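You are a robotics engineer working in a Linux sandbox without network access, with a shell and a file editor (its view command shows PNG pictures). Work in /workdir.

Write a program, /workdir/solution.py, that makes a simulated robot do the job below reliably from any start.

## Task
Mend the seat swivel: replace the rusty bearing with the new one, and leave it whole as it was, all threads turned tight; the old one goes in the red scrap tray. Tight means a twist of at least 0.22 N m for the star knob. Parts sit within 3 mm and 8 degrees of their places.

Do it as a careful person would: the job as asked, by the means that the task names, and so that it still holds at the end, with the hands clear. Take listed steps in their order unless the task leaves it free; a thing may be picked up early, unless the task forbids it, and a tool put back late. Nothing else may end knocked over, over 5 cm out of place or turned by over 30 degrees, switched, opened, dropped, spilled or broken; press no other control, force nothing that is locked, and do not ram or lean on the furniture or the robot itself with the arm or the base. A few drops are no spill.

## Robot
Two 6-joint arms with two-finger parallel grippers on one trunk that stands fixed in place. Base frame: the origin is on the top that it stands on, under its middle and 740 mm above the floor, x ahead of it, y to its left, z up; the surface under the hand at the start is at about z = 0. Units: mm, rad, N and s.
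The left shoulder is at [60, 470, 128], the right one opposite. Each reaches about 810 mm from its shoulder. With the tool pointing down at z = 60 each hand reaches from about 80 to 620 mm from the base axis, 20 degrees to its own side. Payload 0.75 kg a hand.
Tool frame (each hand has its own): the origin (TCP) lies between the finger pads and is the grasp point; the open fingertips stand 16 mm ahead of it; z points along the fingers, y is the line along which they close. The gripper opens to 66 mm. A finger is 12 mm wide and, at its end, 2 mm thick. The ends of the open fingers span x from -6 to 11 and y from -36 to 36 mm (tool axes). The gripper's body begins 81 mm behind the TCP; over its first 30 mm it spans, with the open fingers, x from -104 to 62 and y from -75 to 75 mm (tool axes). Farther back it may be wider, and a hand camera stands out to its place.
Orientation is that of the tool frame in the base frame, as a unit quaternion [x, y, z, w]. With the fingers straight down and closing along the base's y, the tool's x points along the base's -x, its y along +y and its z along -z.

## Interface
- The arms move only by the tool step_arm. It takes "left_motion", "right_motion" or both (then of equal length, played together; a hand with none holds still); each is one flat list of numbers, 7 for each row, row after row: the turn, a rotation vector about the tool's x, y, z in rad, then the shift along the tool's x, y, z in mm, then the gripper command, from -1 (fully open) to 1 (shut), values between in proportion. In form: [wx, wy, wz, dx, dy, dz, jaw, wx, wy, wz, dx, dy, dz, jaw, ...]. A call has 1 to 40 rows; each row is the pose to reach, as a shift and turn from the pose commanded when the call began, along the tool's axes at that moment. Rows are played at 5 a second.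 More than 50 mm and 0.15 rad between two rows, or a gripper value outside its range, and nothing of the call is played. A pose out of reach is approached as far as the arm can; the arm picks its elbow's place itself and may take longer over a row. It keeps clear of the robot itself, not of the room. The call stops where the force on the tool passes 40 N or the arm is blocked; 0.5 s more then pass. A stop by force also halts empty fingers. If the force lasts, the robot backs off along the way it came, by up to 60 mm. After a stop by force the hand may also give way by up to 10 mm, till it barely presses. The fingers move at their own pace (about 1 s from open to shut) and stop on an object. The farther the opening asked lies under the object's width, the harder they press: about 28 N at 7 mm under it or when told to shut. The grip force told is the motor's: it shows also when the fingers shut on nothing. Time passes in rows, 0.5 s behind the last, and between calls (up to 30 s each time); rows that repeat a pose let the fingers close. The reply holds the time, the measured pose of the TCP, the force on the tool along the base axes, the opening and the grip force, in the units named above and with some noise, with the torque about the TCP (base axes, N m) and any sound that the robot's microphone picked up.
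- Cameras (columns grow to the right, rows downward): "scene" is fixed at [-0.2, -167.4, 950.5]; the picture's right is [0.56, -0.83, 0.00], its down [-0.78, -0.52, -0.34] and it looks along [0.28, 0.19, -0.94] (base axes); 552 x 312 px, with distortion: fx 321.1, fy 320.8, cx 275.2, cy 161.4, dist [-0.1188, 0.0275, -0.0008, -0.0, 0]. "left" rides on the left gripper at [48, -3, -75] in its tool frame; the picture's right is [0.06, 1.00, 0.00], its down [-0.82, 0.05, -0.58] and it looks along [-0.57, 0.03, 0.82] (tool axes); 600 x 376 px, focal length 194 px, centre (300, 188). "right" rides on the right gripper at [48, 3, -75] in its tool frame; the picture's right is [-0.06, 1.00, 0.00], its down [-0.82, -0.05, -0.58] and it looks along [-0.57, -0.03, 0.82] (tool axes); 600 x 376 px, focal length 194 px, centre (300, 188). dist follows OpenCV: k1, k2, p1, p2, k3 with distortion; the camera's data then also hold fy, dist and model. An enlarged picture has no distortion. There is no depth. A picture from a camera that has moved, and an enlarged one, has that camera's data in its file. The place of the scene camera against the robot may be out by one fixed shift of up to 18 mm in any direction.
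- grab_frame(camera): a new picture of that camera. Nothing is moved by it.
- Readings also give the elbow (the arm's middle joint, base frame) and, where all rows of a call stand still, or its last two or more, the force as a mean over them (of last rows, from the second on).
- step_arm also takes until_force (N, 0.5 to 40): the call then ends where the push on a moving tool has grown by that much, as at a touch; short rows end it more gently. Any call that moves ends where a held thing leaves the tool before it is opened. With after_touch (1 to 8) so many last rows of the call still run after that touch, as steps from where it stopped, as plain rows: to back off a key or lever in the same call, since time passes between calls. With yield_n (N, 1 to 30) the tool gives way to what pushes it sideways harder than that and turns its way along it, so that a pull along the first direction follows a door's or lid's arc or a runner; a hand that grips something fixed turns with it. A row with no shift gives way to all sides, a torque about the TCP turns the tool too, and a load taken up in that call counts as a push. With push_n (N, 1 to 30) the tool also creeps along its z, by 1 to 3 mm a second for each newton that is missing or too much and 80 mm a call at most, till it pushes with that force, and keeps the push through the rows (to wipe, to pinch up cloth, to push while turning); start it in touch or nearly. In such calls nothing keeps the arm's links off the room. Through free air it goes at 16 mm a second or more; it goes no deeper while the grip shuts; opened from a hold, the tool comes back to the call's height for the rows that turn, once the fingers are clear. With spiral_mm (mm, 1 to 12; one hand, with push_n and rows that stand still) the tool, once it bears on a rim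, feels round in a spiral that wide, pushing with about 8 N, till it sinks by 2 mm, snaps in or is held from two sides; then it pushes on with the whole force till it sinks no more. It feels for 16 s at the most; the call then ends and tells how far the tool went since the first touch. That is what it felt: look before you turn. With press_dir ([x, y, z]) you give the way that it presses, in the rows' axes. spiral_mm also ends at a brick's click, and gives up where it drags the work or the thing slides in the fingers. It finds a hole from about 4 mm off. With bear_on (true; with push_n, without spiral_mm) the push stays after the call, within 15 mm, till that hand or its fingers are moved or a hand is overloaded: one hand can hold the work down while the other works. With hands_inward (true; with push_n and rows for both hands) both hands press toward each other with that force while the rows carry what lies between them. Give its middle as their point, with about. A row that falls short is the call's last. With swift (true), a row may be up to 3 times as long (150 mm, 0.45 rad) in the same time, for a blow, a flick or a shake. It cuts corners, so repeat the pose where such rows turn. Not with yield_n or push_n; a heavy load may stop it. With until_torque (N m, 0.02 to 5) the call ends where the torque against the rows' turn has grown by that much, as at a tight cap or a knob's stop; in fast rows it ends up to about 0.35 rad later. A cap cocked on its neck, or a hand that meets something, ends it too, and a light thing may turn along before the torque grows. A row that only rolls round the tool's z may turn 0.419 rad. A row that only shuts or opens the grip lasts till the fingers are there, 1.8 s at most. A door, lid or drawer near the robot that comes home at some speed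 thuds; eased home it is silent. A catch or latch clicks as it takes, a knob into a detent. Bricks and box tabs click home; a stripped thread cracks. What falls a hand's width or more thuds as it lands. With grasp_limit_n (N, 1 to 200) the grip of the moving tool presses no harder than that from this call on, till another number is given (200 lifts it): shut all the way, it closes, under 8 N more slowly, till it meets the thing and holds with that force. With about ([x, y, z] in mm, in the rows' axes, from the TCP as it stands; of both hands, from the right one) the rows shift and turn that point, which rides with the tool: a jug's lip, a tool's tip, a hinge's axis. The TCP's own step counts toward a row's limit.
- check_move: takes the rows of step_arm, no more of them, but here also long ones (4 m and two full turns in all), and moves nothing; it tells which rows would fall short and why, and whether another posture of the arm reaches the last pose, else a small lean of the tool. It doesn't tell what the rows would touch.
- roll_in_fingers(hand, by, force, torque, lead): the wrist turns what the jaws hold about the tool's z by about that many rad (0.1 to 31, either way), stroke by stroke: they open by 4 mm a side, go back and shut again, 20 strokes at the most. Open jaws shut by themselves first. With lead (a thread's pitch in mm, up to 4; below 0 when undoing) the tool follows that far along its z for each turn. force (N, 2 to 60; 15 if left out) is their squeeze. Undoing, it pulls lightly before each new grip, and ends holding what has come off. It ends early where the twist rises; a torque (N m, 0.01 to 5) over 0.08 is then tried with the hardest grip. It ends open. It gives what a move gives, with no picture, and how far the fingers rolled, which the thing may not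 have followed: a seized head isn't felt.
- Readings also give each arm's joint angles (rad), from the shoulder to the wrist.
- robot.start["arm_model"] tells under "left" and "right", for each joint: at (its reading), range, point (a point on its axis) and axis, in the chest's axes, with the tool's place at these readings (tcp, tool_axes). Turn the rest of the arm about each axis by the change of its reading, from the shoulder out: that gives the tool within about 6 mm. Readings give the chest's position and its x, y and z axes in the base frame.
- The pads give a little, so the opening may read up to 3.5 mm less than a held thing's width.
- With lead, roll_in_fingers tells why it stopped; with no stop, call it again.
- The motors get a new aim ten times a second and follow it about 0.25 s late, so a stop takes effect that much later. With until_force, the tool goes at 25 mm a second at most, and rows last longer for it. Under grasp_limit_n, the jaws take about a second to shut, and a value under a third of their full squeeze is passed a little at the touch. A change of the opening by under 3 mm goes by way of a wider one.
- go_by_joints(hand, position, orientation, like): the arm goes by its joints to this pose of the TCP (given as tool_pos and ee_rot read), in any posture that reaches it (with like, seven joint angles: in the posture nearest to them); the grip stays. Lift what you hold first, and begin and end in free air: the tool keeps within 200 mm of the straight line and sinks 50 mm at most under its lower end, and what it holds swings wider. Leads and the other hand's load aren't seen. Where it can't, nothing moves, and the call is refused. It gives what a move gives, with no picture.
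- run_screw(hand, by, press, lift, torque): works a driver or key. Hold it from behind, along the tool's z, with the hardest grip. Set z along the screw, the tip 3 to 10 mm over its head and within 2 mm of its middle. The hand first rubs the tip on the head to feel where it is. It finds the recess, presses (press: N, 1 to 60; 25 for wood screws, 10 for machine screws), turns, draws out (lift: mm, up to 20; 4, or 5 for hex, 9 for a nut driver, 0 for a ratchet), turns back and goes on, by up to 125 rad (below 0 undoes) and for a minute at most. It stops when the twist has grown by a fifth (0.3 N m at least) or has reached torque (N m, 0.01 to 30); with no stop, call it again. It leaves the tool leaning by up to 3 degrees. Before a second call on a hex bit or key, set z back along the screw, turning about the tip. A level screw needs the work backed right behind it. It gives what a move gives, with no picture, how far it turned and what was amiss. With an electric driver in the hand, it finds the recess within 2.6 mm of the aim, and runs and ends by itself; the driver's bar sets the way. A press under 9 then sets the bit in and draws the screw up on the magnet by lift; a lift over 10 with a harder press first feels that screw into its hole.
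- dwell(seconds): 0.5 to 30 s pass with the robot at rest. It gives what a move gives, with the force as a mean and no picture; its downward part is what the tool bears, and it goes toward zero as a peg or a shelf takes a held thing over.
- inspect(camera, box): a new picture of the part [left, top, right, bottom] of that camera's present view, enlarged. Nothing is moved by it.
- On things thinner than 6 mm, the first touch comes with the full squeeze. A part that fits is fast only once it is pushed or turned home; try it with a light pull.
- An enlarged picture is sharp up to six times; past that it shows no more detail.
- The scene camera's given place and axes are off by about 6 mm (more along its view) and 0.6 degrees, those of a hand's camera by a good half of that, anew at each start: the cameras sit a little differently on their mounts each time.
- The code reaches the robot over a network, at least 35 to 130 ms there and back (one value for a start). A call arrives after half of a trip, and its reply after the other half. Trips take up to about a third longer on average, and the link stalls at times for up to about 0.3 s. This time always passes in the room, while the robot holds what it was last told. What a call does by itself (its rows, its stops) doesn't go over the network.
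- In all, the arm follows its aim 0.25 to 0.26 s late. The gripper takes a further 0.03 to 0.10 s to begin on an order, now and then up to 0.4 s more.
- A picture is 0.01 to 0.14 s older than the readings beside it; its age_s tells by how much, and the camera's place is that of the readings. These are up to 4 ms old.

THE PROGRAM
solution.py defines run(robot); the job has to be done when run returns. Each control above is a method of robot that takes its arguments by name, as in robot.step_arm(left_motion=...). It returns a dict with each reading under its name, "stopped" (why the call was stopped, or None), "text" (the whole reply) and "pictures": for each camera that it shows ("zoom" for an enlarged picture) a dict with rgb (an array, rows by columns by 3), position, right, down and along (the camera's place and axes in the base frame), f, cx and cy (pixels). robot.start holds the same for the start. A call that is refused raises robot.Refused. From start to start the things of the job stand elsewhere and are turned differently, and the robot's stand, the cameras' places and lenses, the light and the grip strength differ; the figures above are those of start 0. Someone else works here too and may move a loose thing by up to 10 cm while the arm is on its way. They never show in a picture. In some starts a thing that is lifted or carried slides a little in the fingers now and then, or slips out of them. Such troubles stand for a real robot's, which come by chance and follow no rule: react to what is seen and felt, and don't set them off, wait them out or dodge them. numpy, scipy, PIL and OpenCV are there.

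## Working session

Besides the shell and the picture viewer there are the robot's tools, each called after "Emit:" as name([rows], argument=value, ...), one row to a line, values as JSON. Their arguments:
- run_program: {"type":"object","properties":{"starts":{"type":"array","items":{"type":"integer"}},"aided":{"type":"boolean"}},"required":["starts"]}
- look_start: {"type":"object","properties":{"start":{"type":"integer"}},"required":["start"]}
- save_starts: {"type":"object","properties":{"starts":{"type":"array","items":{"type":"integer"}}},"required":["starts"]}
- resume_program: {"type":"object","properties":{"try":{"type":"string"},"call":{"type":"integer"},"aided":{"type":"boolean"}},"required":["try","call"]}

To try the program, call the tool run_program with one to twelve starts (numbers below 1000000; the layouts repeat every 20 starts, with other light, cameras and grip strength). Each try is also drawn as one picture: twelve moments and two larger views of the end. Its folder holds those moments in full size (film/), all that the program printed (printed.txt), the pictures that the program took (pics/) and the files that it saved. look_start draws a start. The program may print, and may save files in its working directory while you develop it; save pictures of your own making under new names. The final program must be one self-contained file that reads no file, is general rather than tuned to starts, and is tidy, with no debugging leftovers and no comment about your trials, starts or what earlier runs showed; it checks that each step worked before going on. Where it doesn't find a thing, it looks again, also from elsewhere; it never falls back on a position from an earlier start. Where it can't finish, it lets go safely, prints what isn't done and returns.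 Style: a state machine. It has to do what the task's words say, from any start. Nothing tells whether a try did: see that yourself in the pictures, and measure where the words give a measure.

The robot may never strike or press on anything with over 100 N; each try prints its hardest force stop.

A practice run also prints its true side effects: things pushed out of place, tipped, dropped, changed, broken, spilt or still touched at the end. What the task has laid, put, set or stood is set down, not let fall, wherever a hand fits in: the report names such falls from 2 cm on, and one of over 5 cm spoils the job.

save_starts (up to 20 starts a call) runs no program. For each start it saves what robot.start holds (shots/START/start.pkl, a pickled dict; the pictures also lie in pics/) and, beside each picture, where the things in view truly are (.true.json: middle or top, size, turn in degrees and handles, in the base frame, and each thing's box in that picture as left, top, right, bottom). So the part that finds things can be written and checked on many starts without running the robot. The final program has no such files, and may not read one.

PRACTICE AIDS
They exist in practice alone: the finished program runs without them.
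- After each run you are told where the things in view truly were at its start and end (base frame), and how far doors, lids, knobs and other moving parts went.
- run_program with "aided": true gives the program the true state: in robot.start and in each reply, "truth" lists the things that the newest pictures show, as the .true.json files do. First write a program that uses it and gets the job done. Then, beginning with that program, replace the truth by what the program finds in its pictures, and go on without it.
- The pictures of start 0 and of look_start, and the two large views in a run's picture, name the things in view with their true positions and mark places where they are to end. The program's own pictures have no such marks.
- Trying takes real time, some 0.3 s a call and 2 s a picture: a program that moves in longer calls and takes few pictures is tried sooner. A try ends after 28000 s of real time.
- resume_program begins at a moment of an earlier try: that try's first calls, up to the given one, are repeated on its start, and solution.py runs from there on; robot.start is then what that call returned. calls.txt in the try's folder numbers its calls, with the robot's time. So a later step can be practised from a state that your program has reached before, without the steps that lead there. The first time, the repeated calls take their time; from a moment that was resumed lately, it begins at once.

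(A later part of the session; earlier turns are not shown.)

```bash
cd /workdir; cat src/e_see.py; cat dev/x_drop.py; cat dev/build.py
```

```text
# ---------------------------------------------------------------- finding things

TABLE = np.array([[0.0, -480.0], [590.0, 480.0]])
CELL = 1.5


def blobs(mask, least):
    count, labels, stats, _ = cv2.connectedComponentsWithStats(mask.astype(np.uint8))
    return [labels == k for k in np.argsort(-stats[:, 4]) if k and stats[k, 4] >= least]


def on_plane(picture, pixels, z):
    """Where the rays through the pixels meet the level plane at that height."""
    rays = picture.rays(pixels) @ picture.camera[:3, :3].T
    eye = picture.camera[:3, 3]
    return eye + rays * (z - eye[2]) / np.minimum(rays[..., 2:], -0.05)


def find_stand(picture):
    """The stand's pose in the camera's frame, searched for in the whole picture. A mere corner of it won't do."""
    green = cv2.GaussianBlur((picture.rgb * picture.white) @ GREENER.astype(np.float32), (0, 0), 1) > 9
    joined = cv2.morphologyEx(green.astype(np.uint8), cv2.MORPH_CLOSE, np.ones((25, 25), np.uint8))
    blind = picture.mask(picture.hand, 4)
    edges = stand_edges([drum(26, 56, 133)])
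    best = Fit(np.eye(4))
    for region in blobs(joined, 200)[:5]:
        spots = on_plane(picture, np.argwhere(region & green)[:, ::-1], 15.0)
        middle = (np.percentile(spots, 2, axis=0) + np.percentile(spots, 98, axis=0)) / 2
        if not (150 < middle[0] < 520 and abs(middle[1]) < 330):
            continue
        for yaw in np.arange(-6, 6) * np.pi / 12:
            guess = inv(picture.camera) @ pose(rot_z(yaw), (middle[0], middle[1], 0.0))
            steps = grid(0, 0, [-0.09, 0, 0.09], span(36, 4), span(36, 4), [-15, 0, 15])
            fit = locate(picture, edges, guess, [0.06, 0.06, 0.3, 60, 60, 25], steps, blind, 2.5, keep=1, spacing=3)
            whole = picture.inside(picture.project(apply(fit.frame, PLATE))).mean() > 0.7
            if whole and fit.found > best.found and fit.share > 0.45:
                best = fit
    return best


def from_above(picture, z):
    """The table as a map with rows along x, true for what lies at the height z, and which cells of it were seen."""
    xs, ys = np.meshgrid(*[np.arange(low, high, CELL) for low, high in TABLE.T], indexing="ij")
    points = apply(inv(picture.camera), np.stack([xs, ys, np.full(xs.shape, z)], -1))
    pixels = picture.project(points)
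    seen = picture.inside(pixels) & (points[..., 2] > 20) & ~picture.covered(pixels, picture.mask(picture.hand, 4))
    return picture.sample(pixels) * picture.white, seen


def grain(image, contrast):
    """The direction of the edges in each cell, as a vector at twice their angle that is as long as they are clear."""
    soft = cv2.GaussianBlur(np.atleast_3d(image).astype(np.float32), (0, 0), 0.7)
    down, along = (np.atleast_3d(slope) for slope in np.gradient(soft, axis=(0, 1)))
    strength = (down ** 2 + along ** 2).mean(2) + contrast ** 2
    return np.dstack([(down ** 2 - along ** 2).mean(2) / strength, (2 * down * along).mean(2) / strength])


def candidates(picture, thing, ground, most, likeness=0.2):
    """The likeliest poses of a thing that lies at the height `ground`, by its shape from above and its colour."""
    image, seen = from_above(picture, ground + thing.level)
    edges = cv2.GaussianBlur(grain(image, 2.5) * seen[..., None], (0, 0), 0.5 + thing.radius / 50)
    coloured = (thing.has_colour(image) & seen).astype(np.float32)
    yaws = np.arange(0.0, thing.period, 8.0 / thing.radius) if thing.period else [0.0]
    scores = []
    for yaw in yaws:
        plan = thing.plan(yaw, CELL)
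        outline = grain(plan, 60.0)
        agreed = sum(cv2.filter2D(edges[..., k], -1, outline[..., k], borderType=cv2.BORDER_CONSTANT) for k in (0, 1))
        cover = cv2.filter2D(coloured, -1, plan / plan.sum(), borderType=cv2.BORDER_CONSTANT)
        scores.append(agreed / np.linalg.norm(outline, axis=2).sum() * np.clip(2 * cover, 0, 1))
    best, turn = np.max(scores, 0), np.argmax(scores, 0)
    found = []
    while len(found) < most and best.max() > likeness:
        cell = np.unravel_index(best.argmax(), best.shape)
        found.append(pose(rot_z(yaws[turn[cell]]), (*(TABLE[0] + CELL * np.array(cell)), ground)))
        cv2.circle(best, (int(cell[1]), int(cell[0])), int(thing.radius / CELL), 0.0, -1)
    return found


def match(picture, thing, guess, reach, turn=0.1, tilt=0.015, hidden_by=(), depth=None):
    """The thing's fit, with its true pose, if the picture shows it within `reach` mm and `turn` rad of the guess.
    `depth` is how far off its height may be, if that is known better."""
    frame, depth = inv(picture.camera) @ guess, depth or reach
    blind = picture.mask(picture.hand + [apply(inv(picture.camera), body) for body in hidden_by], 3)
    distance = max(np.linalg.norm(frame[:3, 3]), 50.0)
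    step = max(3.5 * distance / picture.f, reach / 9)
    blur = step * picture.f / distance
    turn_step = 1.5 * step / thing.radius
    steps = grid(0, 0, span(turn_step, turn_step) if thing.period else 0, span(reach, step), span(reach, step),
                 span(depth, 0.8 * distance * turn_step))
    steps[:, 3:] = steps[:, 3:] * [1, 1, 0] + steps[:, 5:] * unit(inv(frame)[:3, 3])
    doubt = [tilt, tilt, 0.3 if thing.period else 1e-4, reach + 2, reach + 2, depth + 2]
    turns = span(turn, 3 * turn_step) if thing.period and turn > 1.5 * turn_step else [0.0]
    fit = max((locate(picture, thing.edges, frame @ pose(rot_z(angle)), doubt, steps, blind, blur, keep=2)
               for angle in turns), key=Fit.merit)
    shown = picture.mask([apply(fit.frame, body) for body in thing.bodies]) > blind
    colour = np.median(picture.rgb[shown], axis=0) * picture.white if shown.any() else np.ones(3)  # dev
    show(thing.name + (f' tip{thing.tip:.1f}' if thing.tip else ''), picture, fit, 'z', round((picture.camera @ fit.frame)[2, 3], 1), 'tint', np.log(np.maximum(colour[:2], 4) / np.maximum(colour[1:], 4)), 'off', (inv(frame) @ fit.frame)[:3, 3], np.degrees(rotvec(inv(frame) @ fit.frame)))  # dev
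    if fit.share > thing.proof and fit.found > 40 and thing.has_colour(picture.rgb[shown] * picture.white).sum() > 0.3 * shown.sum():
        return Fit(picture.camera @ fit.frame, fit.found, fit.sought)
    return None


def match_leaning(picture, part, guess):
    """The best fit of a part that rests on the table and leans on something, in the line of sight to a level guess."""
    eye, middle, fits = picture.camera[:3, 3], apply(guess, part.level * UP), []
    for slant in np.r_[ring(0.3, 0, 6), ring(0.6, 0, 10), ring(0.9, 0, 12)]:
        turn = rot(slant) @ guess[:3, :3]
        z = part.level * turn[2, 2] - (part.points @ turn[2]).min()
        place = eye + (middle - eye) * (z - eye[2]) / (middle[2] - eye[2]) - part.level * turn[:, 2]
        fits.append(match(picture, part, pose(turn, place), 12, 0.15, 0.2, depth=20))
    return max((fit for fit in fits if fit and slant_of(fit.frame) < 1.1), key=Fit.merit, default=None)


def amid(picture, thing, other):
    """Whether the picture shows the colour of the other thing all round a thing."""
    pixels = picture.project(apply(inv(picture.camera), thing.frame[:3, 3] + ring(thing.radius + 6, 10)))
    seen = picture.inside(pixels) & ~picture.covered(pixels, picture.mask(picture.hand, 4))
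    return other.has_colour(picture.sample(pixels[None])[0] * picture.white)[seen].sum() > 0.7 * max(seen.sum(), 24)


def match_stand(picture, guess, on_post, proof):
    """The fit of the stand near its guessed pose, or None. The search widens till nearly all of its outline is found."""
    frame, blind, edges = inv(picture.camera) @ guess, picture.mask(picture.hand, 5), stand_edges(on_post)
    best, doubt = Fit(frame), [0.04] * 3 + [30.0] * 3
    tilted = [(24, 8.0, tilt) for tilt in 0.05 * np.r_[np.eye(2), -np.eye(2)]]
    for reach, blur, tilt in [(6, 3.0, (0, 0)), (36, 8.0, (0, 0))] + tilted:
        steps = grid(*tilt, span(reach / 400, 0.03), span(reach, blur / 2), span(reach, blur / 2), span(reach, 12))
        fit = locate(picture, edges, frame, doubt, steps, blind, blur)
        best = max(best, fit, fit_pose(picture, edges, frame, doubt, blind, 20, 4.0, fit.frame), key=Fit.merit)
        if best.share > 0.93:
            break
    show("stand", picture, best)  # dev
    return best if best.share > proof and best.found > 50 else None
# practice only: open the fingers at random places over the stand or the tray's rim, to rehearse finding the part again
_carry, _init, _enter = Job.carry, Job.__init__, enter
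RIG = {}
def __init__(self, robot):
    _init(self, robot)
    RIG['rng'] = rng = np.random.default_rng(int(np.asarray(robot.start['pictures']['left']['rgb'], np.int64).sum()))
    order = ['star knob', 'brass collar', 'spider', 'rusty bearing']
    first = rng.choice(4, p=FIRST)
    RIG['left'] = {name: DROPS * (k >= first) for k, name in enumerate(order)}
    RIG['since'] = 0
def carry(self):
    arm, part, rng = self.arm, self.part, RIG['rng']
    self.patience = PATIENCE
    if RIG['left'].get(part.name, 0) > 0 and not part.tip and lean_of(arm.tool @ self.held @ pose(DOWN)) < 0.3 and _TIME[0] < 1100:
        RIG['left'][part.name] -= 1
        strain, goal = self.aim(arm, arm.tool, self.held, self.places(arm))
        if goal is not None:
            way = unit((goal - self.stand)[:3, 3] * [1, 1, 0]) @ rot_z(rng.uniform(-0.4, 0.4))
            d = rng.uniform(12, 150 if part is self.spider else 105)
            place = self.stand[:3, 3] + d * way
            if part is self.old and rng.random() < 0.35:
                d = -rng.uniform(35, 85); place = self.tray.frame[:3, 3] * [1, 1, 0] + d * way
            yaw = yaw_of(goal) + rng.uniform(-0.4, 0.4)
            self.travel(arm, pose(rot_z(yaw), place + (POST_TOP + 16 + rng.uniform(0, 15)) * UP) @ inv(self.held))
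            arm.set_jaw(arm.opening + 8)
            arm.note(arm.robot.dwell(seconds=0.5))
            print('DROP', part.name, round(d), (inv(self.stand) @ arm.tool @ self.held)[:3, 3].round())
            RIG['since'] = _SET[0] + 1
            raise Trouble('dropped')
    return _carry(self)
def enter(job, state):
    if _SET[0] - RIG.get('since', 0) > 3 or (_TIME[0] > 1100 or not any(RIG['left'].values())) and state.__name__ == 'lay': raise _End()
    _enter(job, state)
Job.carry, Job.__init__ = carry, __init__
FIRST, DROPS, MAX_CALLS = [0.2, 0.3, 0.3, 0.2], 3, 1500
"""build.py final | dev [stop=N] [resume=RUN:CALL] [extra=FILE]"""
import sys, glob, pickle, base64, zlib
src = ''.join(open(f).read() for f in sorted(glob.glob('/workdir/src/*.py')))
opt = dict(a.split('=') for a in sys.argv[2:])
if sys.argv[1] == 'final':
    src = ''.join(l for l in src.splitlines(True) if not l.rstrip().endswith('# dev'))
else:
    src += open('/workdir/dev/dbg.py').read()
    if 'stop' in opt: src += f"STOP_AFTER = {opt['stop']}\n"
    if 'resume' in opt:
        r, n = opt['resume'].split(':')
        blob = pickle.load(open(glob.glob(f'/workdir/runs/{r}*/log.pkl')[0], 'rb'))['snap'][int(n)]
        src += f"import base64, zlib\nSNAP = ({n}, zlib.decompress(base64.b64decode({base64.b64encode(zlib.compress(blob))!r})))\n"
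    if 'extra' in opt: src += open(opt['extra']).read()
open(opt.get('out', '/workdir/solution.py'), 'w').write(src)
print(len(src.splitlines()), 'lines')
```

```bash
cd /workdir; cat src/d_arm.py
```

```text
# ---------------------------------------------------------------- the arms

class Trouble(Exception):
    """A step did not work out."""


class Chain:
    """The kinematics of one arm, in the base frame."""

    def __init__(self, model, chest):
        self.used = [k for k, axis in enumerate(model["axis"]) if np.linalg.norm(axis) > 0.5]
        self.zero = np.array(model["at"], float)[self.used]
        self.limits = np.array(model["range"], float)[self.used]
        self.points = np.array(model["point"], float)[self.used] + chest
        self.axes = unit(np.array(model["axis"], float)[self.used])
        self.tool = pose(Rotation.from_matrix(np.array(model["tool_axes"]).T).as_matrix(), np.add(model["tcp"], chest))
        self.shoulder = self.points[1]
        self.bones = np.linalg.norm(self.points[2] - self.points[1]) + np.linalg.norm(self.points[4] - self.points[2])
        self.hand = np.linalg.norm(self.tool[:3, 3] - self.points[4])

    def forward(self, joints):
        """The tool's pose, how each joint turns and shifts it, and where the joints are."""
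        frame, axes, points = np.eye(4), [], []
        for axis, point, turn in zip(self.axes, self.points, Rotation.from_rotvec(
                self.axes * (joints - self.zero)[:, None]).as_matrix()):
            axes.append(frame[:3, :3] @ axis)
            points.append(apply(frame, point))
            frame = frame @ pose(turn, point - turn @ point)
        tool = frame @ self.tool
        axes, points = np.array(axes), np.array(points)
        return tool, np.c_[axes, np.cross(axes, tool[:3, 3] - points)].T, points

    def inverse(self, target, joints):
        """Joint angles for a pose, found from the given ones."""
        scale = np.repeat([200.0, 1.0], 3)
        for _ in range(40):
            tool, slopes, _ = self.forward(joints)
            miss = difference(target, tool) * scale
            if np.linalg.norm(miss) < 0.01:
                break
            slopes = slopes * scale[:, None]
            step = np.linalg.solve(slopes.T @ slopes + 10.0 * np.eye(6), slopes.T @ miss)
            joints = joints + step * min(1.0, 0.4 / np.abs(step).max())
            joints = np.clip(joints, self.limits[:, 0] + 0.05, self.limits[:, 1] - 0.05)
            joints[2] = max(joints[2], 0.3)
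        return joints

    def wrist(self, target):
        """Where the wrist is from the shoulder, for this pose."""
        return target[:3, 3] - self.hand * target[:3, 2] - self.shoulder

    def slack(self, target):
        """How much farther (mm) the arm could stretch than it must for this pose."""
        return self.bones - np.linalg.norm(self.wrist(target))

    def unstretched(self, target, spare):
        """The pose, leant outward if need be to leave that much slack: a straight elbow makes the readings unsteady."""
        lever = self.hand * np.cross(target[:3, 2], unit(self.wrist(target)))
        lean = np.clip((spare - self.slack(target)) / np.linalg.norm(lever), 0.0, 0.25)
        return displaced(target, np.r_[lean * unit(lever), 0.0, 0.0, 0.0])


def difference(frame, other):
    """The turn and shift, along the base's axes, that take `other` to `frame`."""
    return np.r_[rotvec(frame[:3, :3] @ other[:3, :3].T), frame[:3, 3] - other[:3, 3]]


def displaced(frame, step):
    return pose(rot(step[:3]) @ frame[:3, :3], frame[:3, 3] + step[3:])


class ReadingError:
    """How far the tool truly is from where the motors tell, learnt from sightings of the stand.

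    It is a Gaussian process: joint offsets and sag explain the bulk, a part that fades with distance the rest.
    The stand may slide a little whenever it is handled, so each such time begins a new epoch.
    """

    def __init__(self, chain):
        self.chain = chain
        self.epoch = 0.0
        self.sightings, self.errors, self.noises = [], [], []
        self.gram = self.weights = None

    def describe(self, joints, load):
        tool, slopes, points = self.chain.forward(joints)
        levers = np.cross(tool[:3, 3] - points, UP)
        sag = slopes * (slopes[:3].T * levers).sum(1) / 500.0
        swivel = np.r_[UP, np.cross(UP, tool[:3, 3] - [350.0, 0.0, 0.0])]
        slide = np.c_[swivel * 0.01, np.eye(6)[:, 3:5]]
        mount = block_diag(tool[:3, :3] * 0.005, tool[:3, :3] * 0.3)
        causes = np.c_[slopes * [0.02, 0.02, 0.03, 0.05, 0.05, 0.05], sag * 0.015, sag * 0.02 * load, mount,
                       swivel * 0.04, np.eye(6)[:, 3:] * 12.0]
        return causes, slide, np.r_[tool[:3, 3] / 120.0, tool[:3, :3].ravel() / 1.2], self.epoch

    @staticmethod
    def kernel(these, those):
        (causes, slides, places, epochs), (causes2, slides2, places2, epochs2) = zip(*these), zip(*those)
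        gap = np.square(np.array(places)[:, None] - np.array(places2)[None]).sum(2)
        rest = np.kron(np.exp(-0.5 * gap), np.diag(np.repeat([0.004, 1.2], 3) ** 2))
        drift = np.kron(np.minimum.outer(epochs, epochs2), np.ones((6, 6)))
        return np.concatenate(causes) @ np.concatenate(causes2).T + rest + drift * (
            np.concatenate(slides) @ np.concatenate(slides2).T)

    def learn(self, joints, load, error, noise):
        self.sightings.append(self.describe(joints, load))
        self.errors.append(error)
        self.noises.append(noise + np.diag(np.repeat([0.0008, 0.12], 3) ** 2))
        self.gram = self.kernel(self.sightings, self.sightings) + block_diag(*self.noises)
        self.weights = np.linalg.solve(self.gram, np.concatenate(self.errors))

    def predict(self, joints, load):
        if self.weights is None:
            return np.zeros(6)
        return self.kernel([self.describe(joints, load)], self.sightings) @ self.weights

    def doubt(self, joints, load):
        """How uncertain (mm) the tool's place is, sideways."""
        here = [self.describe(joints, load)]
        known = self.kernel(here, self.sightings)
        return np.sqrt(np.diag(self.kernel(here, here) - known @ np.linalg.solve(self.gram, known.T))[3:5].sum())


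def lean_of(tool):
    return np.arccos(np.clip(-tool[2, 2], -1.0, 1.0))


def lifted(frame, height):
    return shift(z=height) @ frame


class Arm:
    """One arm with its gripper and camera. Poses given to it and told by it are true ones, not readings."""

    def __init__(self, robot, side):
        self.robot, self.side, self.sign = robot, side, 1 if side == "left" else -1
        self.chain = Chain(robot.start["arm_model"][side], np.array(robot.start["chest position"], float))
        self.error = ReadingError(self.chain)
        self.note(robot.start)
        self.command = self.read
        self.jaw, self.spare = -1.0, 0.0
        self.load, self.carried = 0.0, []
        self.parked = False
        self.view = Picture(robot.start["pictures"][side])
        self.mount = inv(self.read) @ self.view.read
        self.white = table_white(self.view)

    def note(self, reply):
        side = self.side
        self.read = pose(Rotation.from_quat(reply[side + "_ee_rot"]).as_matrix(), reply[side + "_tool_pos"])
        self.joints = np.array(reply[side + "_joint angles"], float)[self.chain.used]
        self.force = np.array(reply[side + "_contact_force"], float)
        self.torque = np.array(reply[side + "_wrist_torque"], float)
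        self.opening = float(reply[side + "_grip_width"])

    @property
    def tool(self):
        return displaced(self.read, self.error.predict(self.joints, self.load))

    @property
    def push(self):
        """The upward force on the tool, as the elbow alone feels it: the shoulder's friction would drown it."""
        slopes = self.chain.forward(self.joints)[1][:, 2]
        return slopes @ np.r_[1000 * self.torque, self.force] / slopes[5]

    @property
    def rolled(self):
        """How far the wrist is rolled clockwise from the middle of its range."""
        return self.joints[5] * np.sign(self.chain.axes[5] @ self.chain.tool[:3, 2])

    @property
    def twist(self):
        """The torque against a clockwise roll."""
        return -self.torque @ self.read[:3, 2]

    def hang(self):
        """How far the hand, or what it carries, reaches below the TCP."""
        return -(np.concatenate([HAND_CORNERS] + self.carried) @ self.tool[2, :3]).min()

    def heading(self, place):
        """The direction from the shoulder to a place."""
        out = np.asarray(place, float) - self.chain.shoulder
        return np.arctan2(out[1], out[0])

    def turn_of(self, tool):
        """How far a pose of the tool is turned from the arm's own direction."""
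        return wrap(yaw_of(tool) + np.pi - self.heading(tool[:3, 3]))

    def pointing(self, place, turn=0.0, lean=0.0, back=(0.0, 0.0, 0.0)):
        """The tool's pose with its point `back` at the place: fingers down, turned, then leaning outward."""
        rotation = rot_z(self.heading(place) + turn) @ rot([0, -lean, 0]) @ DOWN
        return pose(rotation, place - rotation @ back)

    def reading_for(self, target):
        """What the motors will tell when the tool is truly at the target, or as near to it as the elbow allows."""
        reading, joints = displaced(target, -self.error.predict(self.joints, self.load)), self.joints
        for _ in range(2):
            joints = self.chain.inverse(reading, joints)
            reading = displaced(target, -self.error.predict(joints, self.load))
        return self.chain.unstretched(reading, np.interp(target[2, 3], (140.0, 160.0), (7.0, 15.0)))

    def slack(self, target):
        return self.chain.slack(target) + self.spare

    def toward(self, target, gain=1.0):
        """The command that takes the tool on to the target, keeping what has been made up for the joints' lag."""
        return displaced(self.command, gain * difference(self.reading_for(target), self.read))

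    def play(self, commands, **options):
        """Play poses as rows; True if the torque asked for in the options has ended them."""
        rows = []
        for command in commands:
            relative = inv(self.command) @ command
            rows += [*rotvec(relative), *relative[:3, 3], self.jaw]
        reply = self.robot.step_arm(**{self.side + "_motion": [float(value) for value in rows]}, **options)
        self.note(reply)
        self.parked = False
        self.command = self.read if reply["stopped"] or "out of reach" in reply["text"] else commands[-1]
        if reply["stopped"] and not ("until_torque" in options and "torque" in reply["stopped"]):
            raise Trouble("the arm was stopped")
        return bool(reply["stopped"])

    def glide(self, command, pace=30.0):
        """Send the command along a straight line, easing in and out; an elbow that is nearly straight bends slowly."""
        origin, way = self.command, difference(command, self.command)
        slacks = self.chain.slack(origin), self.chain.slack(command)
        bend = abs(slacks[0] - slacks[1]) / np.interp(min(slacks), (5.0, 15.0, 40.0), (2.5, 9.0, 30.0))
        count = max(np.linalg.norm(way[3:]) / pace, np.linalg.norm(way[:3]) / 0.125, bend)
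        if count <= 2:
            shares = np.arange(1, max(int(np.ceil(count)), 1) + 1)
        else:
            shares = np.cumsum(np.r_[0.5, np.ones(int(np.ceil(count)) - 1), 0.5])
        commands = [displaced(origin, way * share / shares[-1]) for share in shares] + [command]
        for first in range(0, len(commands), 20):
            self.play(commands[first:first + 20])

    def go(self, target, pace=30.0):
        self.glide(self.reading_for(target), pace)

    def rise(self, z, pace=12.0):
        """Go straight up until the TCP is at this height."""
        for _ in range(3):
            if self.tool[2, 3] < z - 2:
                self.glide(self.toward(lifted(self.tool, z - self.tool[2, 3] + 2)), pace)

    def settle(self, target, across=0.6, height=2.0, lift=10.0, tries=8):
        """Come down on the target again and again, making up the miss, so that friction always acts the same way.
        The hand may sag when it moves sideways, so it does that well above the target."""
        tolerance = np.array([0.014, 0.014, 0.03, across, across, height])
        for attempt in range(tries):
            miss = np.abs(difference(self.reading_for(target), self.read))
            if (miss[:5] > [0.07, 0.07, 0.07, 4.0, 4.0]).any():
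                self.glide(self.toward(lifted(target, SAG)), 12.0)
            if self.tool[2, 3] > target[2, 3] + 15:
                self.glide(self.toward(lifted(target, lift)), 12.0)
            goal = self.toward(target, 0.8 if attempt else 1.0)
            self.play([lifted(goal, lift * share) for share in (1, 1, 0.6, 0.3, 0.1, 0, 0)])
            miss = np.abs(difference(self.reading_for(target), self.read)) / tolerance
            if miss.max() < 1 + 0.08 * attempt:
                break
        say('settle', attempt + 1, np.degrees(difference(self.tool, target)[:3]), difference(self.tool, target)[3:], 'push', round(self.push, 1))  # dev
        if miss.max() > 5:
            raise Trouble("the hand does not get to its place")

    def lower(self, line, expected, lowest, steer_to=-np.inf):
        """Go down along the vertical through the pose `line` till the tool bears on something; True if it does.

        Heights are the TCP's. The steps are short near the heights `expected`. Below `steer_to` the tool is no
        longer steered, but left to follow what guides it.
        """
        heights, forces = [self.tool[2, 3]], [self.force[2]]
        while heights[-1] > lowest and len(heights) < 40:
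            tool, z = self.tool, heights[-1]
            step = np.clip(min(z - height - 3 if z > height - 5 else np.inf for height in expected), 3.0, 8.0)
            aim = lifted(line, z - line[2, 3]) if z > steer_to else tool
            self.glide(self.toward(lifted(displaced(tool, 0.6 * difference(aim, tool)), -step)), 4.0)
            heights.append(self.tool[2, 3])
            forces.append(self.force[2])
            pressing = forces[-1] - np.clip(np.percentile(forces, 30), -1.0, 3.5)
            say('  lower', round(self.tool[2, 3] - expected[-1], 1), (self.tool - line)[:2, 3], 'push', round(self.push, 1), round(pressing, 1), self.force)  # dev
            if pressing > 9 or pressing > 3.5 and len(heights) > 2 and heights[-3] - heights[-1] < 1.2:
                return True
        return False

    def ease(self):
        """Take the push off what the tool bears on."""
        self.glide(lifted(self.command, 4.0))
        say('  eased', round(self.push, 1), self.force, round(self.tool[2, 3], 1))  # dev

    def roll(self, angle, step=0.4, sink=0.0, **options):
        """Turn the wrist about the tool's axis, sinking along it on the way; True if a torque has ended that."""
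        count = max(int(np.ceil(abs(angle) / step)), 1)
        origin = self.command
        commands = [origin @ pose(rot_z(angle * share), (0, 0, sink * share)) for share in np.arange(1, count + 1) / count]
        most = min(int(2.9 / step), 40)
        return any(self.play(commands[first:first + most], **options) for first in range(0, count, most))

    def set_jaw(self, opening):
        jaw = float(np.clip(1.0 - opening / 33.0, -1.0, 1.0))
        if jaw != self.jaw:
            self.jaw = jaw
            self.play([self.command] * 2)

    def look(self, points=None, margin=12, load=True):
        """A picture, enlarged around the given points if there are any. It knows the camera's true pose, and what the
        fingers and (with `load`) the thing in them hide."""
        if points is None:
            data = self.robot.grab_frame(camera=self.side)["pictures"][self.side]
        else:
            pixels = self.view.project(apply(inv(self.tool @ self.mount), points))
            size = np.array([self.view.width, self.view.height], float)
            low, high = np.clip(pixels.min(0) - margin, 0, size), np.clip(pixels.max(0) + margin, 0, size)
            half = size / 2 * np.clip(((high - low) / size).max(), 0.2, 1.0)
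            middle = np.clip((low + high) / 2, half, size - half)
            box = [int(round(value)) for value in (*(middle - half), *(middle + half))]
            data = self.robot.inspect(camera=self.side, box=box)["pictures"]["zoom"]
        picture = Picture(data)
        picture.white, picture.camera = self.white, self.tool @ self.mount
        bodies = finger_bodies(self.opening) + finger_roots(self.opening) + self.carried * load
        picture.hand = [apply(inv(self.mount), body) for body in bodies]
        return picture

    def calibrate(self, proof):
        """Find how the camera sits on the hand, from the open fingertips; True if that share of their outline shows."""
        tips = np.concatenate(finger_bodies(self.opening))
        picture = self.look(apply(self.tool, tips[tips[:, 2] > 0]), 40)
        steps = grid(0, 0, 0, span(13, 1), span(11, 1), span(14, 2))
        fit = locate(picture, finger_edges(self.opening), inv(self.mount), [0.003] * 3 + [8] * 3, steps, blur=3.5, spacing=3)
        show('fingers', picture, fit, inv(fit.frame)[:3, 3] - self.mount[:3, 3])  # dev
        if fit.share > proof:
            self.mount = inv(fit.frame)
        return fit.share > proof

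    def learn(self, fit, stand, trust=0.15):
        """Take in a sighting of the stand, and note how much more reach the readings leave to spare than it seems."""
        tool = stand @ inv(fit.frame) @ inv(self.mount)
        lever = np.block([[np.eye(3), np.zeros((3, 3))], [np.cross(np.eye(3), tool[:3, 3] - stand[:3, 3]).T, np.eye(3)]])
        slopes = lever @ block_diag(stand[:3, :3], stand[:3, :3])
        before = self.tool  # dev
        self.error.learn(self.joints, self.load, difference(tool, self.read), trust * slopes @ fit.covariance @ slopes.T)
        self.spare = self.chain.slack(self.read) - self.chain.slack(self.tool)
        say('sight', self.side, 'innov', np.degrees(difference(tool, before)[:3]), difference(tool, before)[3:], 'left', difference(tool, self.tool)[3:], 'J6', round(self.rolled, 2))  # dev


def table_white(picture):
    """Gains that make the table, which fills most of the upper part of the picture, a neutral light grey."""
    colours = picture.rgb[:picture.height // 3:2, picture.width // 5:-picture.width // 5:2].reshape(-1, 3)
    light = colours[(colours.min(1) > np.percentile(colours.min(1), 35))]
    return (180.0 / np.median(light, axis=0)).astype(np.float32)
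```

```bash
cd /workdir; cat src/b_fit.py; cat dev/dbg.py
```

```text
# ---------------------------------------------------------------- pictures and edge fitting

class Picture:
    """A hand camera's picture, with the camera's pose as the arm reads it."""

    def __init__(self, data):
        self.rgb = cv2.GaussianBlur(np.asarray(data["rgb"], np.float32), (0, 0), 0.7)
        self.height, self.width = self.rgb.shape[:2]
        self.f = float(data["f"])
        self.centre = np.array([data["cx"], data["cy"]], float) - 0.5
        axes = np.array([data["right"], data["down"], data["along"]], float).T
        self.read = pose(Rotation.from_matrix(axes).as_matrix(), data["position"])
        self.white, self.camera, self.hand = np.ones(3, np.float32), self.read, []

    def project(self, points):
        return self.centre + self.f * points[..., :2] / np.maximum(points[..., 2:], 5.0)

    def rays(self, pixels):
        flat = (np.asarray(pixels, float) - self.centre) / self.f
        return np.concatenate([flat, np.ones(flat.shape[:-1] + (1,))], -1)

    def sample(self, pixels, image=None):
        pixels = np.asarray(pixels, np.float32)
        return cv2.remap(self.rgb if image is None else image, pixels[..., 0], pixels[..., 1],
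                         cv2.INTER_LINEAR, borderMode=cv2.BORDER_REPLICATE)

    def inside(self, pixels, margin=3):
        return ((pixels >= margin) & (pixels < [self.width - margin, self.height - margin])).all(-1)

    def mask(self, bodies, grow=0):
        """Pixels that convex bodies, given in the camera's frame, cover."""
        out = np.zeros((self.height, self.width), np.uint8)
        for body in bodies:
            if body[:, 2].max() > 5.0:
                flat = np.clip(self.project(body), -8000, 8000)
                cv2.fillConvexPoly(out, cv2.convexHull(np.round(flat).astype(np.int32)), 1)
        if grow >= 1:
            out = (cv2.distanceTransform(1 - out, cv2.DIST_L2, 3) <= grow).astype(np.uint8)
        return out

    def covered(self, pixels, mask):
        cols = np.clip(np.round(pixels[..., 0]).astype(int), 0, self.width - 1)
        rows = np.clip(np.round(pixels[..., 1]).astype(int), 0, self.height - 1)
        return mask[rows, cols] > 0


class Edge:
    """An outline of a model: the silhouette of a convex body, or a rim (a closed line that is seen whole).

    Going outward across it the colour `channel` falls (with no channel, the colour merely changes) by about
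    `contrast` or more. It is not looked for where one of the bodies `hidden_by` lies in the same line of sight.
    """

    def __init__(self, points, channel=None, contrast=6.0, hidden_by=(), within=None, side=0, where=None, pure=False):
        self.points, self.channel, self.contrast = points, channel, contrast
        self.hidden_by, self.within, self.side, self.where, self.pure = hidden_by, within, side, where, pure

    def trace(self, picture, frame, spacing):
        """Points along the outline in the camera's frame, and their outward normals in the picture."""
        points = apply(frame, self.points)
        if points[:, 2].min() < 10.0:
            return np.zeros((0, 3)), np.zeros((0, 2))
        flat = picture.project(points)
        order = cv2.convexHull(flat.astype(np.float32), returnPoints=False)[:, 0]
        order = np.r_[order, order[0]]
        runs = np.diff(flat[order], axis=0)
        length = np.r_[0.0, np.cumsum(np.linalg.norm(runs, axis=1) + 1e-6)]
        count = int(np.clip(length[-1] / spacing, 16, 600))
        at = (np.arange(count) + 0.5) * length[-1] / count
        k = np.searchsorted(length, at) - 1
        share = ((at - length[k]) / (length[k + 1] - length[k]))[:, None]
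        traced = points[order[k]] * (1 - share) + points[order[k + 1]] * share
        normals = unit(np.c_[runs[k, 1], -runs[k, 0]])
        pixels = picture.project(traced)
        normals *= np.sign(((pixels - flat.mean(0)) * normals).sum(1))[:, None]
        keep = picture.inside(pixels)
        if len(self.hidden_by):
            hiding = picture.mask([apply(frame, body) for body in self.hidden_by])
            keep &= ~picture.covered(pixels + 2.5 * normals, hiding)
        if self.within is not None:
            keep &= picture.covered(pixels + 4 * normals, picture.mask([apply(frame, self.within)]))
        if self.where is not None:
            keep &= self.where(apply(inv(frame), traced))
        if self.side:
            upward = picture.project(traced + frame[:3, 2]) - pixels
            keep &= self.side * (unit(upward) * normals).sum(1) > 0.1
        return traced[keep], normals[keep]

    def response(self, picture, pixels, normals, reach):
        """How strong an edge lies at each whole pixel step along the normals, in units of the contrast."""
        steps = np.arange(-reach - 3, reach + 4)
        line = pixels[:, None] + steps[None, :, None] * normals[:, None]
        across = 1.5 * np.c_[-normals[:, 1], normals[:, 0]][:, None]
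        colour = sum(picture.sample(line + k * across) for k in (-1, 0, 1)) / 3 * picture.white
        fall = colour[:, 2:-4] - colour[:, 4:-2]
        if self.channel is None:
            strength = np.linalg.norm(fall, axis=2) / np.sqrt(3)
        else:
            strength = np.maximum(fall @ np.asarray(self.channel, np.float32), 0.0)
        allowed = picture.inside(line[:, 3:-3], 2)
        if self.pure:
            level = colour @ np.asarray(self.channel, np.float32)
            allowed &= level[:, 6:] < 0.3 * level[:, :-6]
        return strength / self.contrast, allowed


class Fit:
    """A fitted pose: how much of the outline was found, and the covariance of its turn and shift."""

    def __init__(self, frame, found=0, sought=0, covariance=None, marks=()):
        self.frame, self.found, self.sought, self.marks = frame, found, sought, marks
        self.share = found / max(sought, 1)
        self.covariance = np.eye(6) * 1e6 if covariance is None else covariance

    def merit(self):
        return self.found - 0.3 * (self.sought - self.found)


def nudge(frame, step):
    """The frame after a turn about its own origin and a shift, both along its own axes."""
    return frame @ pose(rot(step[:3]), step[3:])


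def edge_peaks(picture, edges, frame, blind, reach, spacing):
    """For points along the outlines: how they move with the pose, and the likeliest edges near each."""
    rows = []
    for edge in edges:
        points, normals = edge.trace(picture, frame, spacing)
        pixels = picture.project(points)
        if blind is not None:
            seen = ~picture.covered(pixels, blind)
            points, normals, pixels = points[seen], normals[seen], pixels[seen]
        if not len(points):
            continue
        strength, allowed = edge.response(picture, pixels, normals, reach)
        before, here, after = strength[:, :-2], strength[:, 1:-1], strength[:, 2:]
        peak = (here > before) & (here >= after) & (here > 0.4) & allowed[:, 1:-1]
        offset = np.arange(-reach + 1, reach) + 0.5 * (after - before) / np.maximum(2 * here - before - after, 1e-6)
        worth = np.where(peak, here / (here + 1.0), 0.0)
        if blind is not None:
            worth *= ~picture.covered(pixels[:, None] + np.where(peak, offset, 0.0)[..., None] * normals[:, None], blind)
        pull = np.c_[normals, -(normals * points[:, :2]).sum(1) / points[:, 2]] * (picture.f / points[:, 2:])
        pull = pull @ frame[:3, :3]
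        rows.append((np.c_[np.cross(apply(inv(frame), points), pull), pull], np.where(peak, offset, 0.0), worth, pixels))
    return [np.concatenate(column) for column in zip(*rows)] if rows else None


def fit_pose(picture, edges, guess, doubt, blind=None, reach=12, spacing=5.0, start=None):
    """Pull a model's outlines onto the picture's edges.

    `guess` is the model's pose in the camera's frame and `doubt` how far off it may be: three turns (rad) and three
    shifts (mm) along its own axes. The search begins `reach` pixels wide and narrows down.
    """
    frame = guess if start is None else start
    belief = np.diag(1.0 / np.square(doubt))
    width = float(reach)
    for last in (False,) * 4 + (True,):
        peaks = edge_peaks(picture, edges, frame, blind, int(max(width, 4)) + 2, spacing)
        if peaks is None:
            return Fit(frame)
        slopes, offsets, worth, pixels = peaks
        strayed = np.r_[rotvec(inv(guess) @ frame), (inv(guess) @ frame)[:3, 3]]
        step = np.zeros(6)
        for _ in range(4):
            sigma = max(width / 2, 0.9)
            miss = offsets - (slopes @ step)[:, None]
            liking = worth ** 3 * np.exp(-0.5 * (miss / sigma) ** 2)
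            best = np.arange(len(miss)), liking.argmax(1)
            weight = liking[best] / (liking[best] + 0.05) / (1 + (miss[best] / sigma) ** 2) / (3 * sigma ** 2)
            normal = slopes.T @ (slopes * weight[:, None]) + belief
            step = np.linalg.solve(normal, slopes.T @ (weight * offsets[best]) - belief @ strayed)
            width *= (1.8 / max(reach, 1.8)) ** (1 / 13)
        frame = nudge(frame, step)
        if last:
            hit = (np.abs(miss[best]) < 1.3) & (worth[best] > 0)
            return Fit(frame, int(hit.sum()), len(hit), np.linalg.inv(normal), (pixels, hit, miss[best]))


def grid(*spans):
    """All steps (three turns, three shifts) made of the given values; a number stands for itself alone."""
    return np.stack(np.meshgrid(*[np.atleast_1d(span) for span in spans], indexing="ij"), -1).reshape(-1, 6).astype(float)


def span(extent, step):
    return np.linspace(-extent, extent, 2 * int(np.ceil(extent / step)) + 1)


def search(picture, edges, guess, steps, blind=None, blur=2.0, keep=3):
    """The few poses, out of the guess nudged by each step, whose outlines agree best with the picture."""
    soft = cv2.GaussianBlur(picture.rgb, (0, 0), blur / 2) * picture.white
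    turns = guess[:3, :3] @ Rotation.from_rotvec(steps[:, :3]).as_matrix()
    places = apply(guess, steps[:, 3:])
    score = np.zeros(len(steps))
    for edge in edges:
        points, normals = edge.trace(picture, guess, 3.0 * blur)
        if not len(points):
            continue
        local = apply(inv(guess), points).astype(np.float32)
        image = soft if edge.channel is None else soft @ np.asarray(edge.channel, np.float32)
        for k in range(0, len(steps), 4000):
            some = slice(k, k + 4000)
            pixels = picture.project(local @ turns[some].transpose(0, 2, 1) + places[some, None])
            fall = picture.sample(pixels - blur * normals, image) - picture.sample(pixels + blur * normals, image)
            strength = (np.linalg.norm(fall, axis=2) / np.sqrt(3) if edge.channel is None else fall) / edge.contrast
            worth = strength / (np.abs(strength) + 2.0)
            unseen = ~picture.inside(pixels) if blind is None else ~picture.inside(pixels) | picture.covered(pixels, blind)
            score[some] += np.where(unseen, 0.15, worth).sum(1)
    corners = apply(guess, np.concatenate([edge.points[::max(1, len(edge.points) // 8)] for edge in edges]))
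    chosen, outlines = [], []
    for k in np.argsort(-score)[:60]:
        frame = nudge(guess, steps[k])
        outline = picture.project(apply(frame @ inv(guess), corners))
        if all(np.abs(outline - other).max() > 3 * blur for other in outlines):
            chosen.append(frame)
            outlines.append(outline)
        if len(chosen) == keep:
            break
    return chosen


def locate(picture, edges, guess, doubt, steps, blind=None, blur=2.0, keep=3, spacing=4.0):
    """Search coarsely, refine the best few poses and return the one with the most outline found."""
    fits = [fit_pose(picture, edges, guess, doubt, blind, int(2 * blur + 2), spacing, start)
            for start in search(picture, edges, guess, steps, blind, blur, keep)]
    return max(fits, key=Fit.merit)


# ---- development harness
import pickle as _pk, os as _os, time as _time, traceback as _tb, sys as _sys, types as _types, io as _io
np.set_printoptions(precision=2, suppress=True, linewidth=200)
_LOG = []; _SNAP = {}; _TXT = []; _OUT = ['.']; _N = [0]; _BASE = [0]
_mod = _types.ModuleType('devmod'); _sys.modules['devmod'] = _mod
for _k, _v in list(globals().items()):
    if isinstance(_v, type) and _v.__module__ == Job.__module__ and _k != 'Job':
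        _v.__module__ = 'devmod'; setattr(_mod, _k, _v)
Job.__module__ = 'devmod'; _mod.Job = Job
def _n(): return len(_LOG) + _BASE[0]
def say(*a):
    _TXT.append(' '.join([f'[{_n()}]'] + [str(x) for x in a]))
def show(name, pic, fit, *extra):
    _N[0] += 1
    im = (np.clip(pic.rgb / 255, 0, 1) ** .7 * 255).astype(np.uint8)[:, :, ::-1].copy()
    if len(fit.marks):
        for q, h in zip(*fit.marks[:2]): cv2.circle(im, tuple(int(v) for v in np.round(q)), 1, (0, 255, 255) if h else (0, 0, 255), -1)
    cv2.putText(im, f'c{_n()} {name} {fit.found}/{fit.sought}', (4, 370), 0, .5, (255, 255, 0), 1)
    cv2.imwrite(f'{_OUT[0]}/f{_n():04d}_{_N[0]:03d}_{name.replace(" ", "_")}.jpg', im, [cv2.IMWRITE_JPEG_QUALITY, 85])
    say('  see', name, f'{fit.found}/{fit.sought}={fit.share:.2f}', *extra)
class _P(_pk.Pickler):
    def persistent_id(s, o): return 'robot' if isinstance(o, _Rec) else 'view' if isinstance(o, np.ndarray) and o.ndim == 3 and o.shape[0] > 300 else None
def enter(job, state):
    say('STATE', state.__name__, job.part.name if job.part else '', job.bound, job.arm.side if job.arm else '', 't', _TIME[0])
    b = _io.BytesIO(); _P(b).dump((job, state.__name__)); _SNAP[_n()] = b.getvalue()
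    if _SET[0] > STOP_AFTER or len(_LOG) > MAX_CALLS: raise _End()
_TIME = [0]; _SET = [0]; MAX_CALLS = 1100
def _pack(r):
    r = dict(r)
    r['pictures'] = {k: {**p, 'rgb': cv2.imencode('.png', np.asarray(p['rgb']))[1]} for k, p in (r.get('pictures') or {}).items()}
    return r
def _unpack(r):
    r = dict(r)
    r['pictures'] = {k: {**p, 'rgb': cv2.imdecode(p['rgb'], 1)} for k, p in r['pictures'].items()}
    return r
class _End(BaseException): pass
_STD = ('stops so far', 'time', 'left_', 'right_', 'chest', 'left joints', 'right joints', 'taken')
class _Rec:
    def __init__(s, robot, past=None):
        s.robot = robot; s.past = past
        s.start = _unpack(past['start']) if past else robot.start
        s.Refused = robot.Refused if robot else type('Refused', (Exception,), {})
        s.first = _pack(s.start)
    def __getattr__(s, name):
        def f(**kw):
            if len(_LOG) > MAX_CALLS + 100: raise _End()
            if s.robot is None:
                n = _n() - s.past['base']
                if n >= len(s.past['log']): raise _End()
                nm, _, r = s.past['log'][n]
                if nm != name: say('REPLAY DIVERGES', nm, name); raise _End()
                _LOG.append((nm, kw, r)); r = _unpack(r)
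            else:
                try: r = getattr(s.robot, name)(**kw)
                except s.Refused as e: say('REFUSED', name, e); raise
                _LOG.append((name, kw, _pack(r)))
            _TIME[0] = r.get('time', _TIME[0])
            extra = [l for l in r['text'].split('\n') if l and not l.startswith(_STD) and 'times; it has' not in l]
            if extra or r['stopped']: say('  >>', name, {k: v for k, v in kw.items() if 'motion' not in k}, r['stopped'], '|', ' | '.join(extra))
            return r
        return f
_print = print
def print(*a):
    _SET[0] += str(a[0]).startswith('Setback')
    say('PRINT', *a); _print(f'[{_n()}]', *a)
def _load(blob, rec):
    u = _pk.Unpickler(_io.BytesIO(blob)); u.persistent_load = lambda k: rec if k == 'robot' else None
    return u.load()
def _go_on(job, state, robot):
    while state is not None:
        enter(job, state)
        state = job.step(state, robot.Refused)
    print('left to do:', job.left_to_do())
_run = run
def run(robot, past=None, at=None):
    rec = _Rec(robot, past); t0 = _time.time()
    try:
        if SNAP is not None or at is not None:
            _BASE[0], blob = (at, past['snap'][at]) if at is not None else SNAP
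            job, name = _load(blob, rec); job.patience = PATIENCE; _upgrade(job); _fill(job)
            _go_on(job, HOOK(job, name), rec)
        else: _run(rec)
    except _End: say('END')
    except Exception: print(_tb.format_exc(), 'CRASH')
    print('real', round(_time.time() - t0), 'cpu', round(_time.process_time()), 'sim', _TIME[0], 'pics', sum(1 for l in _LOG if l[2]['pictures']))
    open(_OUT[0] + '/say.txt', 'w').write('\n'.join(_TXT) + '\n')
    if robot is not None: _pk.dump({'start': rec.first, 'log': _LOG, 'snap': _SNAP, 'base': _BASE[0]}, open('log.pkl', 'wb'))
class Knob: pass
Knob.__module__ = 'devmod'; _mod.Knob = Knob
def _upgrade(job):
    if hasattr(job.old, 'fallen'): return
    new = dict(old=make_bearing(job.old.name, job.old.tints), new=make_bearing(job.new.name, job.new.tints), spider=make_spider(), collar=make_collar(), knob=make_knob(), tray=make_tray())
    swap = {id(getattr(job, k)): v for k, v in new.items()}
    for k, v in new.items():
        v.frame = getattr(job, k).frame
    job.stack = [swap[id(p)] for p in job.stack]; job.wanted = [swap[id(p)] for p in job.wanted]
    if job.part is not None: job.part = swap[id(job.part)]
    for k, v in new.items(): setattr(job, k, v)
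def HOOK(job, name): return getattr(job, name)
SNAP = None
STOP_AFTER = 99
def _fill(job):
    for a in job.arms:
        if not hasattr(a, 'spare'): a.spare = a.chain.slack(a.read) - a.chain.slack(a.tool)
    if not hasattr(job, 'reviewed'): job.reviewed = False
```

```bash
cd /workdir; for r in runs/02[4579]_*; do echo "$r $(grep -h 'seated spider' $r/say.txt | sed 's/.*spider//' | tr '\n' ' ') | $(grep -h 'final spider' $r/say.txt | sed 's/.*spider//'| tr '\n' ' ') | $(grep -h 'final star' $r/say.txt | sed 's/.*knob//'| tr '\n' ' ')"; done | sed -E 's/([0-9]\.[0-9]{2})[0-9]+/\1/g'
```

```text
runs/024_start11  |  | 
runs/024_start37  [-0.73 -0.23 71.77] -0.20  |  [-0.66 -0.23 72.04] -0.21  |  [ -0.93  -1.32 111.49] 131.73 
runs/024_start41  [ 0.21 -0.   71.67] -0.28  |  [ 0.71  0.03 71.58] -0.37  |  [ -0.76  -0.91 111.05] 122.94 
runs/024_start42  [ 0.29  0.81 71.68] -0.40  |  [ 0.38  0.58 72.42] -0.35  |  [ -0.42  -0.72 111.19] 131.27 
runs/024_start43  [-0.   -0.88 71.86] 0.37  |  [ 0.38 -0.48 71.62] 0.22  |  [ -0.76  -0.85 110.83] 127.90 
runs/024_start45  [ 0.16  0.88 71.75] 0.09  |  [ 0.44  0.76 72.28] 0.14  |  [ -0.29  -0.6  110.85] -87.89 
runs/024_start46  [ 0.02  1.22 71.69] 0.04  |  [ 0.46  1.07 71.02] 0.13  |  [ -0.54  -0.74 110.67] 127.00 
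runs/024_start47  [ 0.36  0.37 71.86] -0.14  |  [ 0.4   0.15 72.28] -0.06  |  [ -0.56  -0.87 110.87] 129.64 
runs/024_start48  [-0.75 -0.38 71.66] 0.12  |  [ 0.03 -0.76 71.37] 0.25  |  [ -0.61   0.71 111.18] 163.63 
runs/024_start50  [-0.05 -0.91 71.84] 0.21  |  [ 0.41 -0.99 72.02] 0.22  |  [ -0.27   0.68 111.15] 161.48 
runs/024_start53  [ 0.27 -0.19 71.85] 0.12  |  [ 0.29  0.04 72.54] 0.08  |  [ -0.65   1.06 111.67] 148.47 
runs/024_start54  [ 0.38  0.81 71.81] 0.13  |  [ 0.89  1.02 71.63] 0.08  |  [ -0.13  -0.63 111.22] 131.18 
runs/025_start11  |  | 
runs/025_start46  [-0.68  0.4  71.94] -0.03  |  [ 1.05  0.15 71.27] 0.29  |  [ -0.53  -0.65 111.08] 128.28 
runs/025_start51  [-0.23  0.8  71.6 ] -0.23  |  [ 0.31  0.35 71.95] -0.59  |  [ -0.85  -0.63 111.57] 130.22 
runs/025_start55  [-0.22  0.69 71.63] -0.32  |  [ 0.39  1.05 71.3 ] -0.52  |  [ -0.65  -1.1  111.49] 128.25 
runs/025_start56  [-0.56 -0.32 71.87] 0.15  |  [ 0.31 -0.69 71.23] 0.29  |  [ -0.5    1.06 111.42] 163.02 
runs/025_start57  [ 0.02  0.88 71.83] -0.38  |  [ 0.45  1.19 71.16] -0.43  |  [ -0.71  -0.8  110.77] 130.26 
runs/025_start58  [ 0.48  0.71 71.64] 0.01  |  [ 0.87  1.01 71.43] -0.07  |  [ -0.5   -0.97 111.3 ] 133.16 
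runs/025_start59  [ 0.63 -0.27 71.84] 0.06  |  [ 0.96 -0.38 72.06] -0.10  |  [ -0.46   0.63 111.17] 153.00 
runs/025_start60  [ 0.41  0.64 71.79] 0.19  |  [ 0.58  0.61 72.47] 0.23  |  [ -0.75  -0.86 111.41] 124.57 
runs/025_start62  [ 0.33  0.84 71.69] -0.26  |  [ 0.79  1.12 72.22] -0.28  |  [ -0.45  -0.29 111.44] 116.37 
runs/025_start64  |  | 
runs/025_start69  [-0.11 -0.2  71.7 ] 0.11  |  [ 0.19 -0.67 72.32] 0.08  |  [ -0.32   0.55 111.2 ] 157.76 
runs/027_start11  [ 0.67  0.19 71.68] -0.11  |  [ 0.88 -0.13 71.98] -0.28  |  [ -0.51  -1.05 111.25] 133.36 
runs/027_start64  [ 0.6   0.53 71.73] -0.43  |  [ 0.93 -0.04 71.21] -0.88  |  [ -0.92  -0.91 111.07] 128.47 
runs/027_start71  [ 0.39  0.61 71.2 ] 0.07  |  [ 0.8   0.9  72.44] -0.00  |  [ -0.53  -0.25 111.84] 129.79 
runs/027_start72  [ 0.16  0.68 71.5 ] -0.41  |  [ 0.35  0.6  72.24] -0.34  |  [ -0.4   -0.61 110.9 ] 129.23 
runs/027_start73  [ 0.4 -0.7 71.7] 0.21  |  [ 1.02 -1.07 71.22] 0.32  |  [ -0.86   0.85 110.96] 164.72 
runs/027_start74  [ 0.53  0.37 71.64] -0.21  |  [ 0.78  0.29 70.96] -0.13  |  [ -0.4   -0.56 110.28] 130.70 
runs/027_start75  [ 0.46  0.67 71.82] -0.08  |  [ 0.97  0.81 71.13] -0.09  |  [ -0.68  -1.3  111.33] 131.25 
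runs/027_start76  |  | 
runs/027_start78  [ 0.18  0.72 71.72] 0.08  |  [ 0.67  1.19 71.32] 0.02  |  [ -0.61  -1.07 111.24] 134.85 
runs/027_start80  [ 0.02  0.04 71.91] 0.15  |  [ 0.19 -0.17 72.54] 0.26  |  [ -0.78  -1.13 111.64] 123.33 
runs/027_start83  [ 0.17  0.39 71.77] -0.01  |  [ 0.53  0.23 72.23] 0.00  |  [ -0.37  -0.68 110.99] 128.97 
runs/027_start85  [ 0.45 -0.6  71.82] -0.35  |  [ 0.69 -0.24 70.86] -0.63  |  [ -0.88  -0.94 110.9 ] 126.49 
runs/029_start103  [-0.7  -0.24 71.65] -0.35  |  [-0.25 -0.04 71.21] -0.42  |  [ -0.33  -0.66 110.98] 128.76 
runs/029_start86  [ 0.2   0.87 71.6 ] 0.05  |  [ 0.62  1.1  71.36] 0.02  |  [ -0.48  -1.01 111.43] 136.47 
runs/029_start87  [ 0.28  0.21 71.54] 0.00  |  [ 0.7   0.54 71.44] -0.11  |  [ -0.62  -0.6  110.94] 128.73 
runs/029_start88  [ 0.18 -0.81 71.74] 0.02  |  [ 0.55 -0.58 72.33] -0.02  |  [ -0.69   0.99 111.43] 167.80 
runs/029_start89  [-0.12  0.95 71.71] -0.54  |  [ 0.37  1.24 71.67] -0.61  |  [ -0.41  -0.88 111.35] 131.54 
runs/029_start90  [ 0.22 -0.69 71.82] 0.44  |  [ 0.63 -0.45 71.9 ] 0.19  |  [ -0.24   0.63 111.16] 161.72 
runs/029_start91  [ 0.57  0.39 71.6 ] 0.50  |  [ 1.39  0.39 71.44] 0.15  |  [ -0.46  -0.5  111.5 ] 131.52 
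runs/029_start92  [ 0.23  0.87 71.68] -0.00  |  [ 0.47  0.71 71.78] 0.02  |  [ -0.19  -0.6  110.9 ] 126.31 
runs/029_start94  [-0.02  0.79 71.63] 0.91  |  [ 0.2   0.71 71.74] 0.91  |  [ -0.59  -0.84 111.15] 123.21 
runs/029_start96  [-0.63 -0.24 71.69] 0.55  |  [-0.38 -0.15 72.79] 0.63  |  [ -0.61   1.11 111.88] 161.45 
runs/029_start97  [ 0.06  0.2  71.1 ] 0.16  |  [ 0.38  0.07 72.18] 0.28  |  [ -0.65  -0.82 111.11] 128.93 
runs/029_start99  [ 0.69 -0.2  71.7 ] 0.03  |  [ 0.78  0.08 70.89] 0.04  |  [ -0.52   1.14 110.21] 158.12 
```

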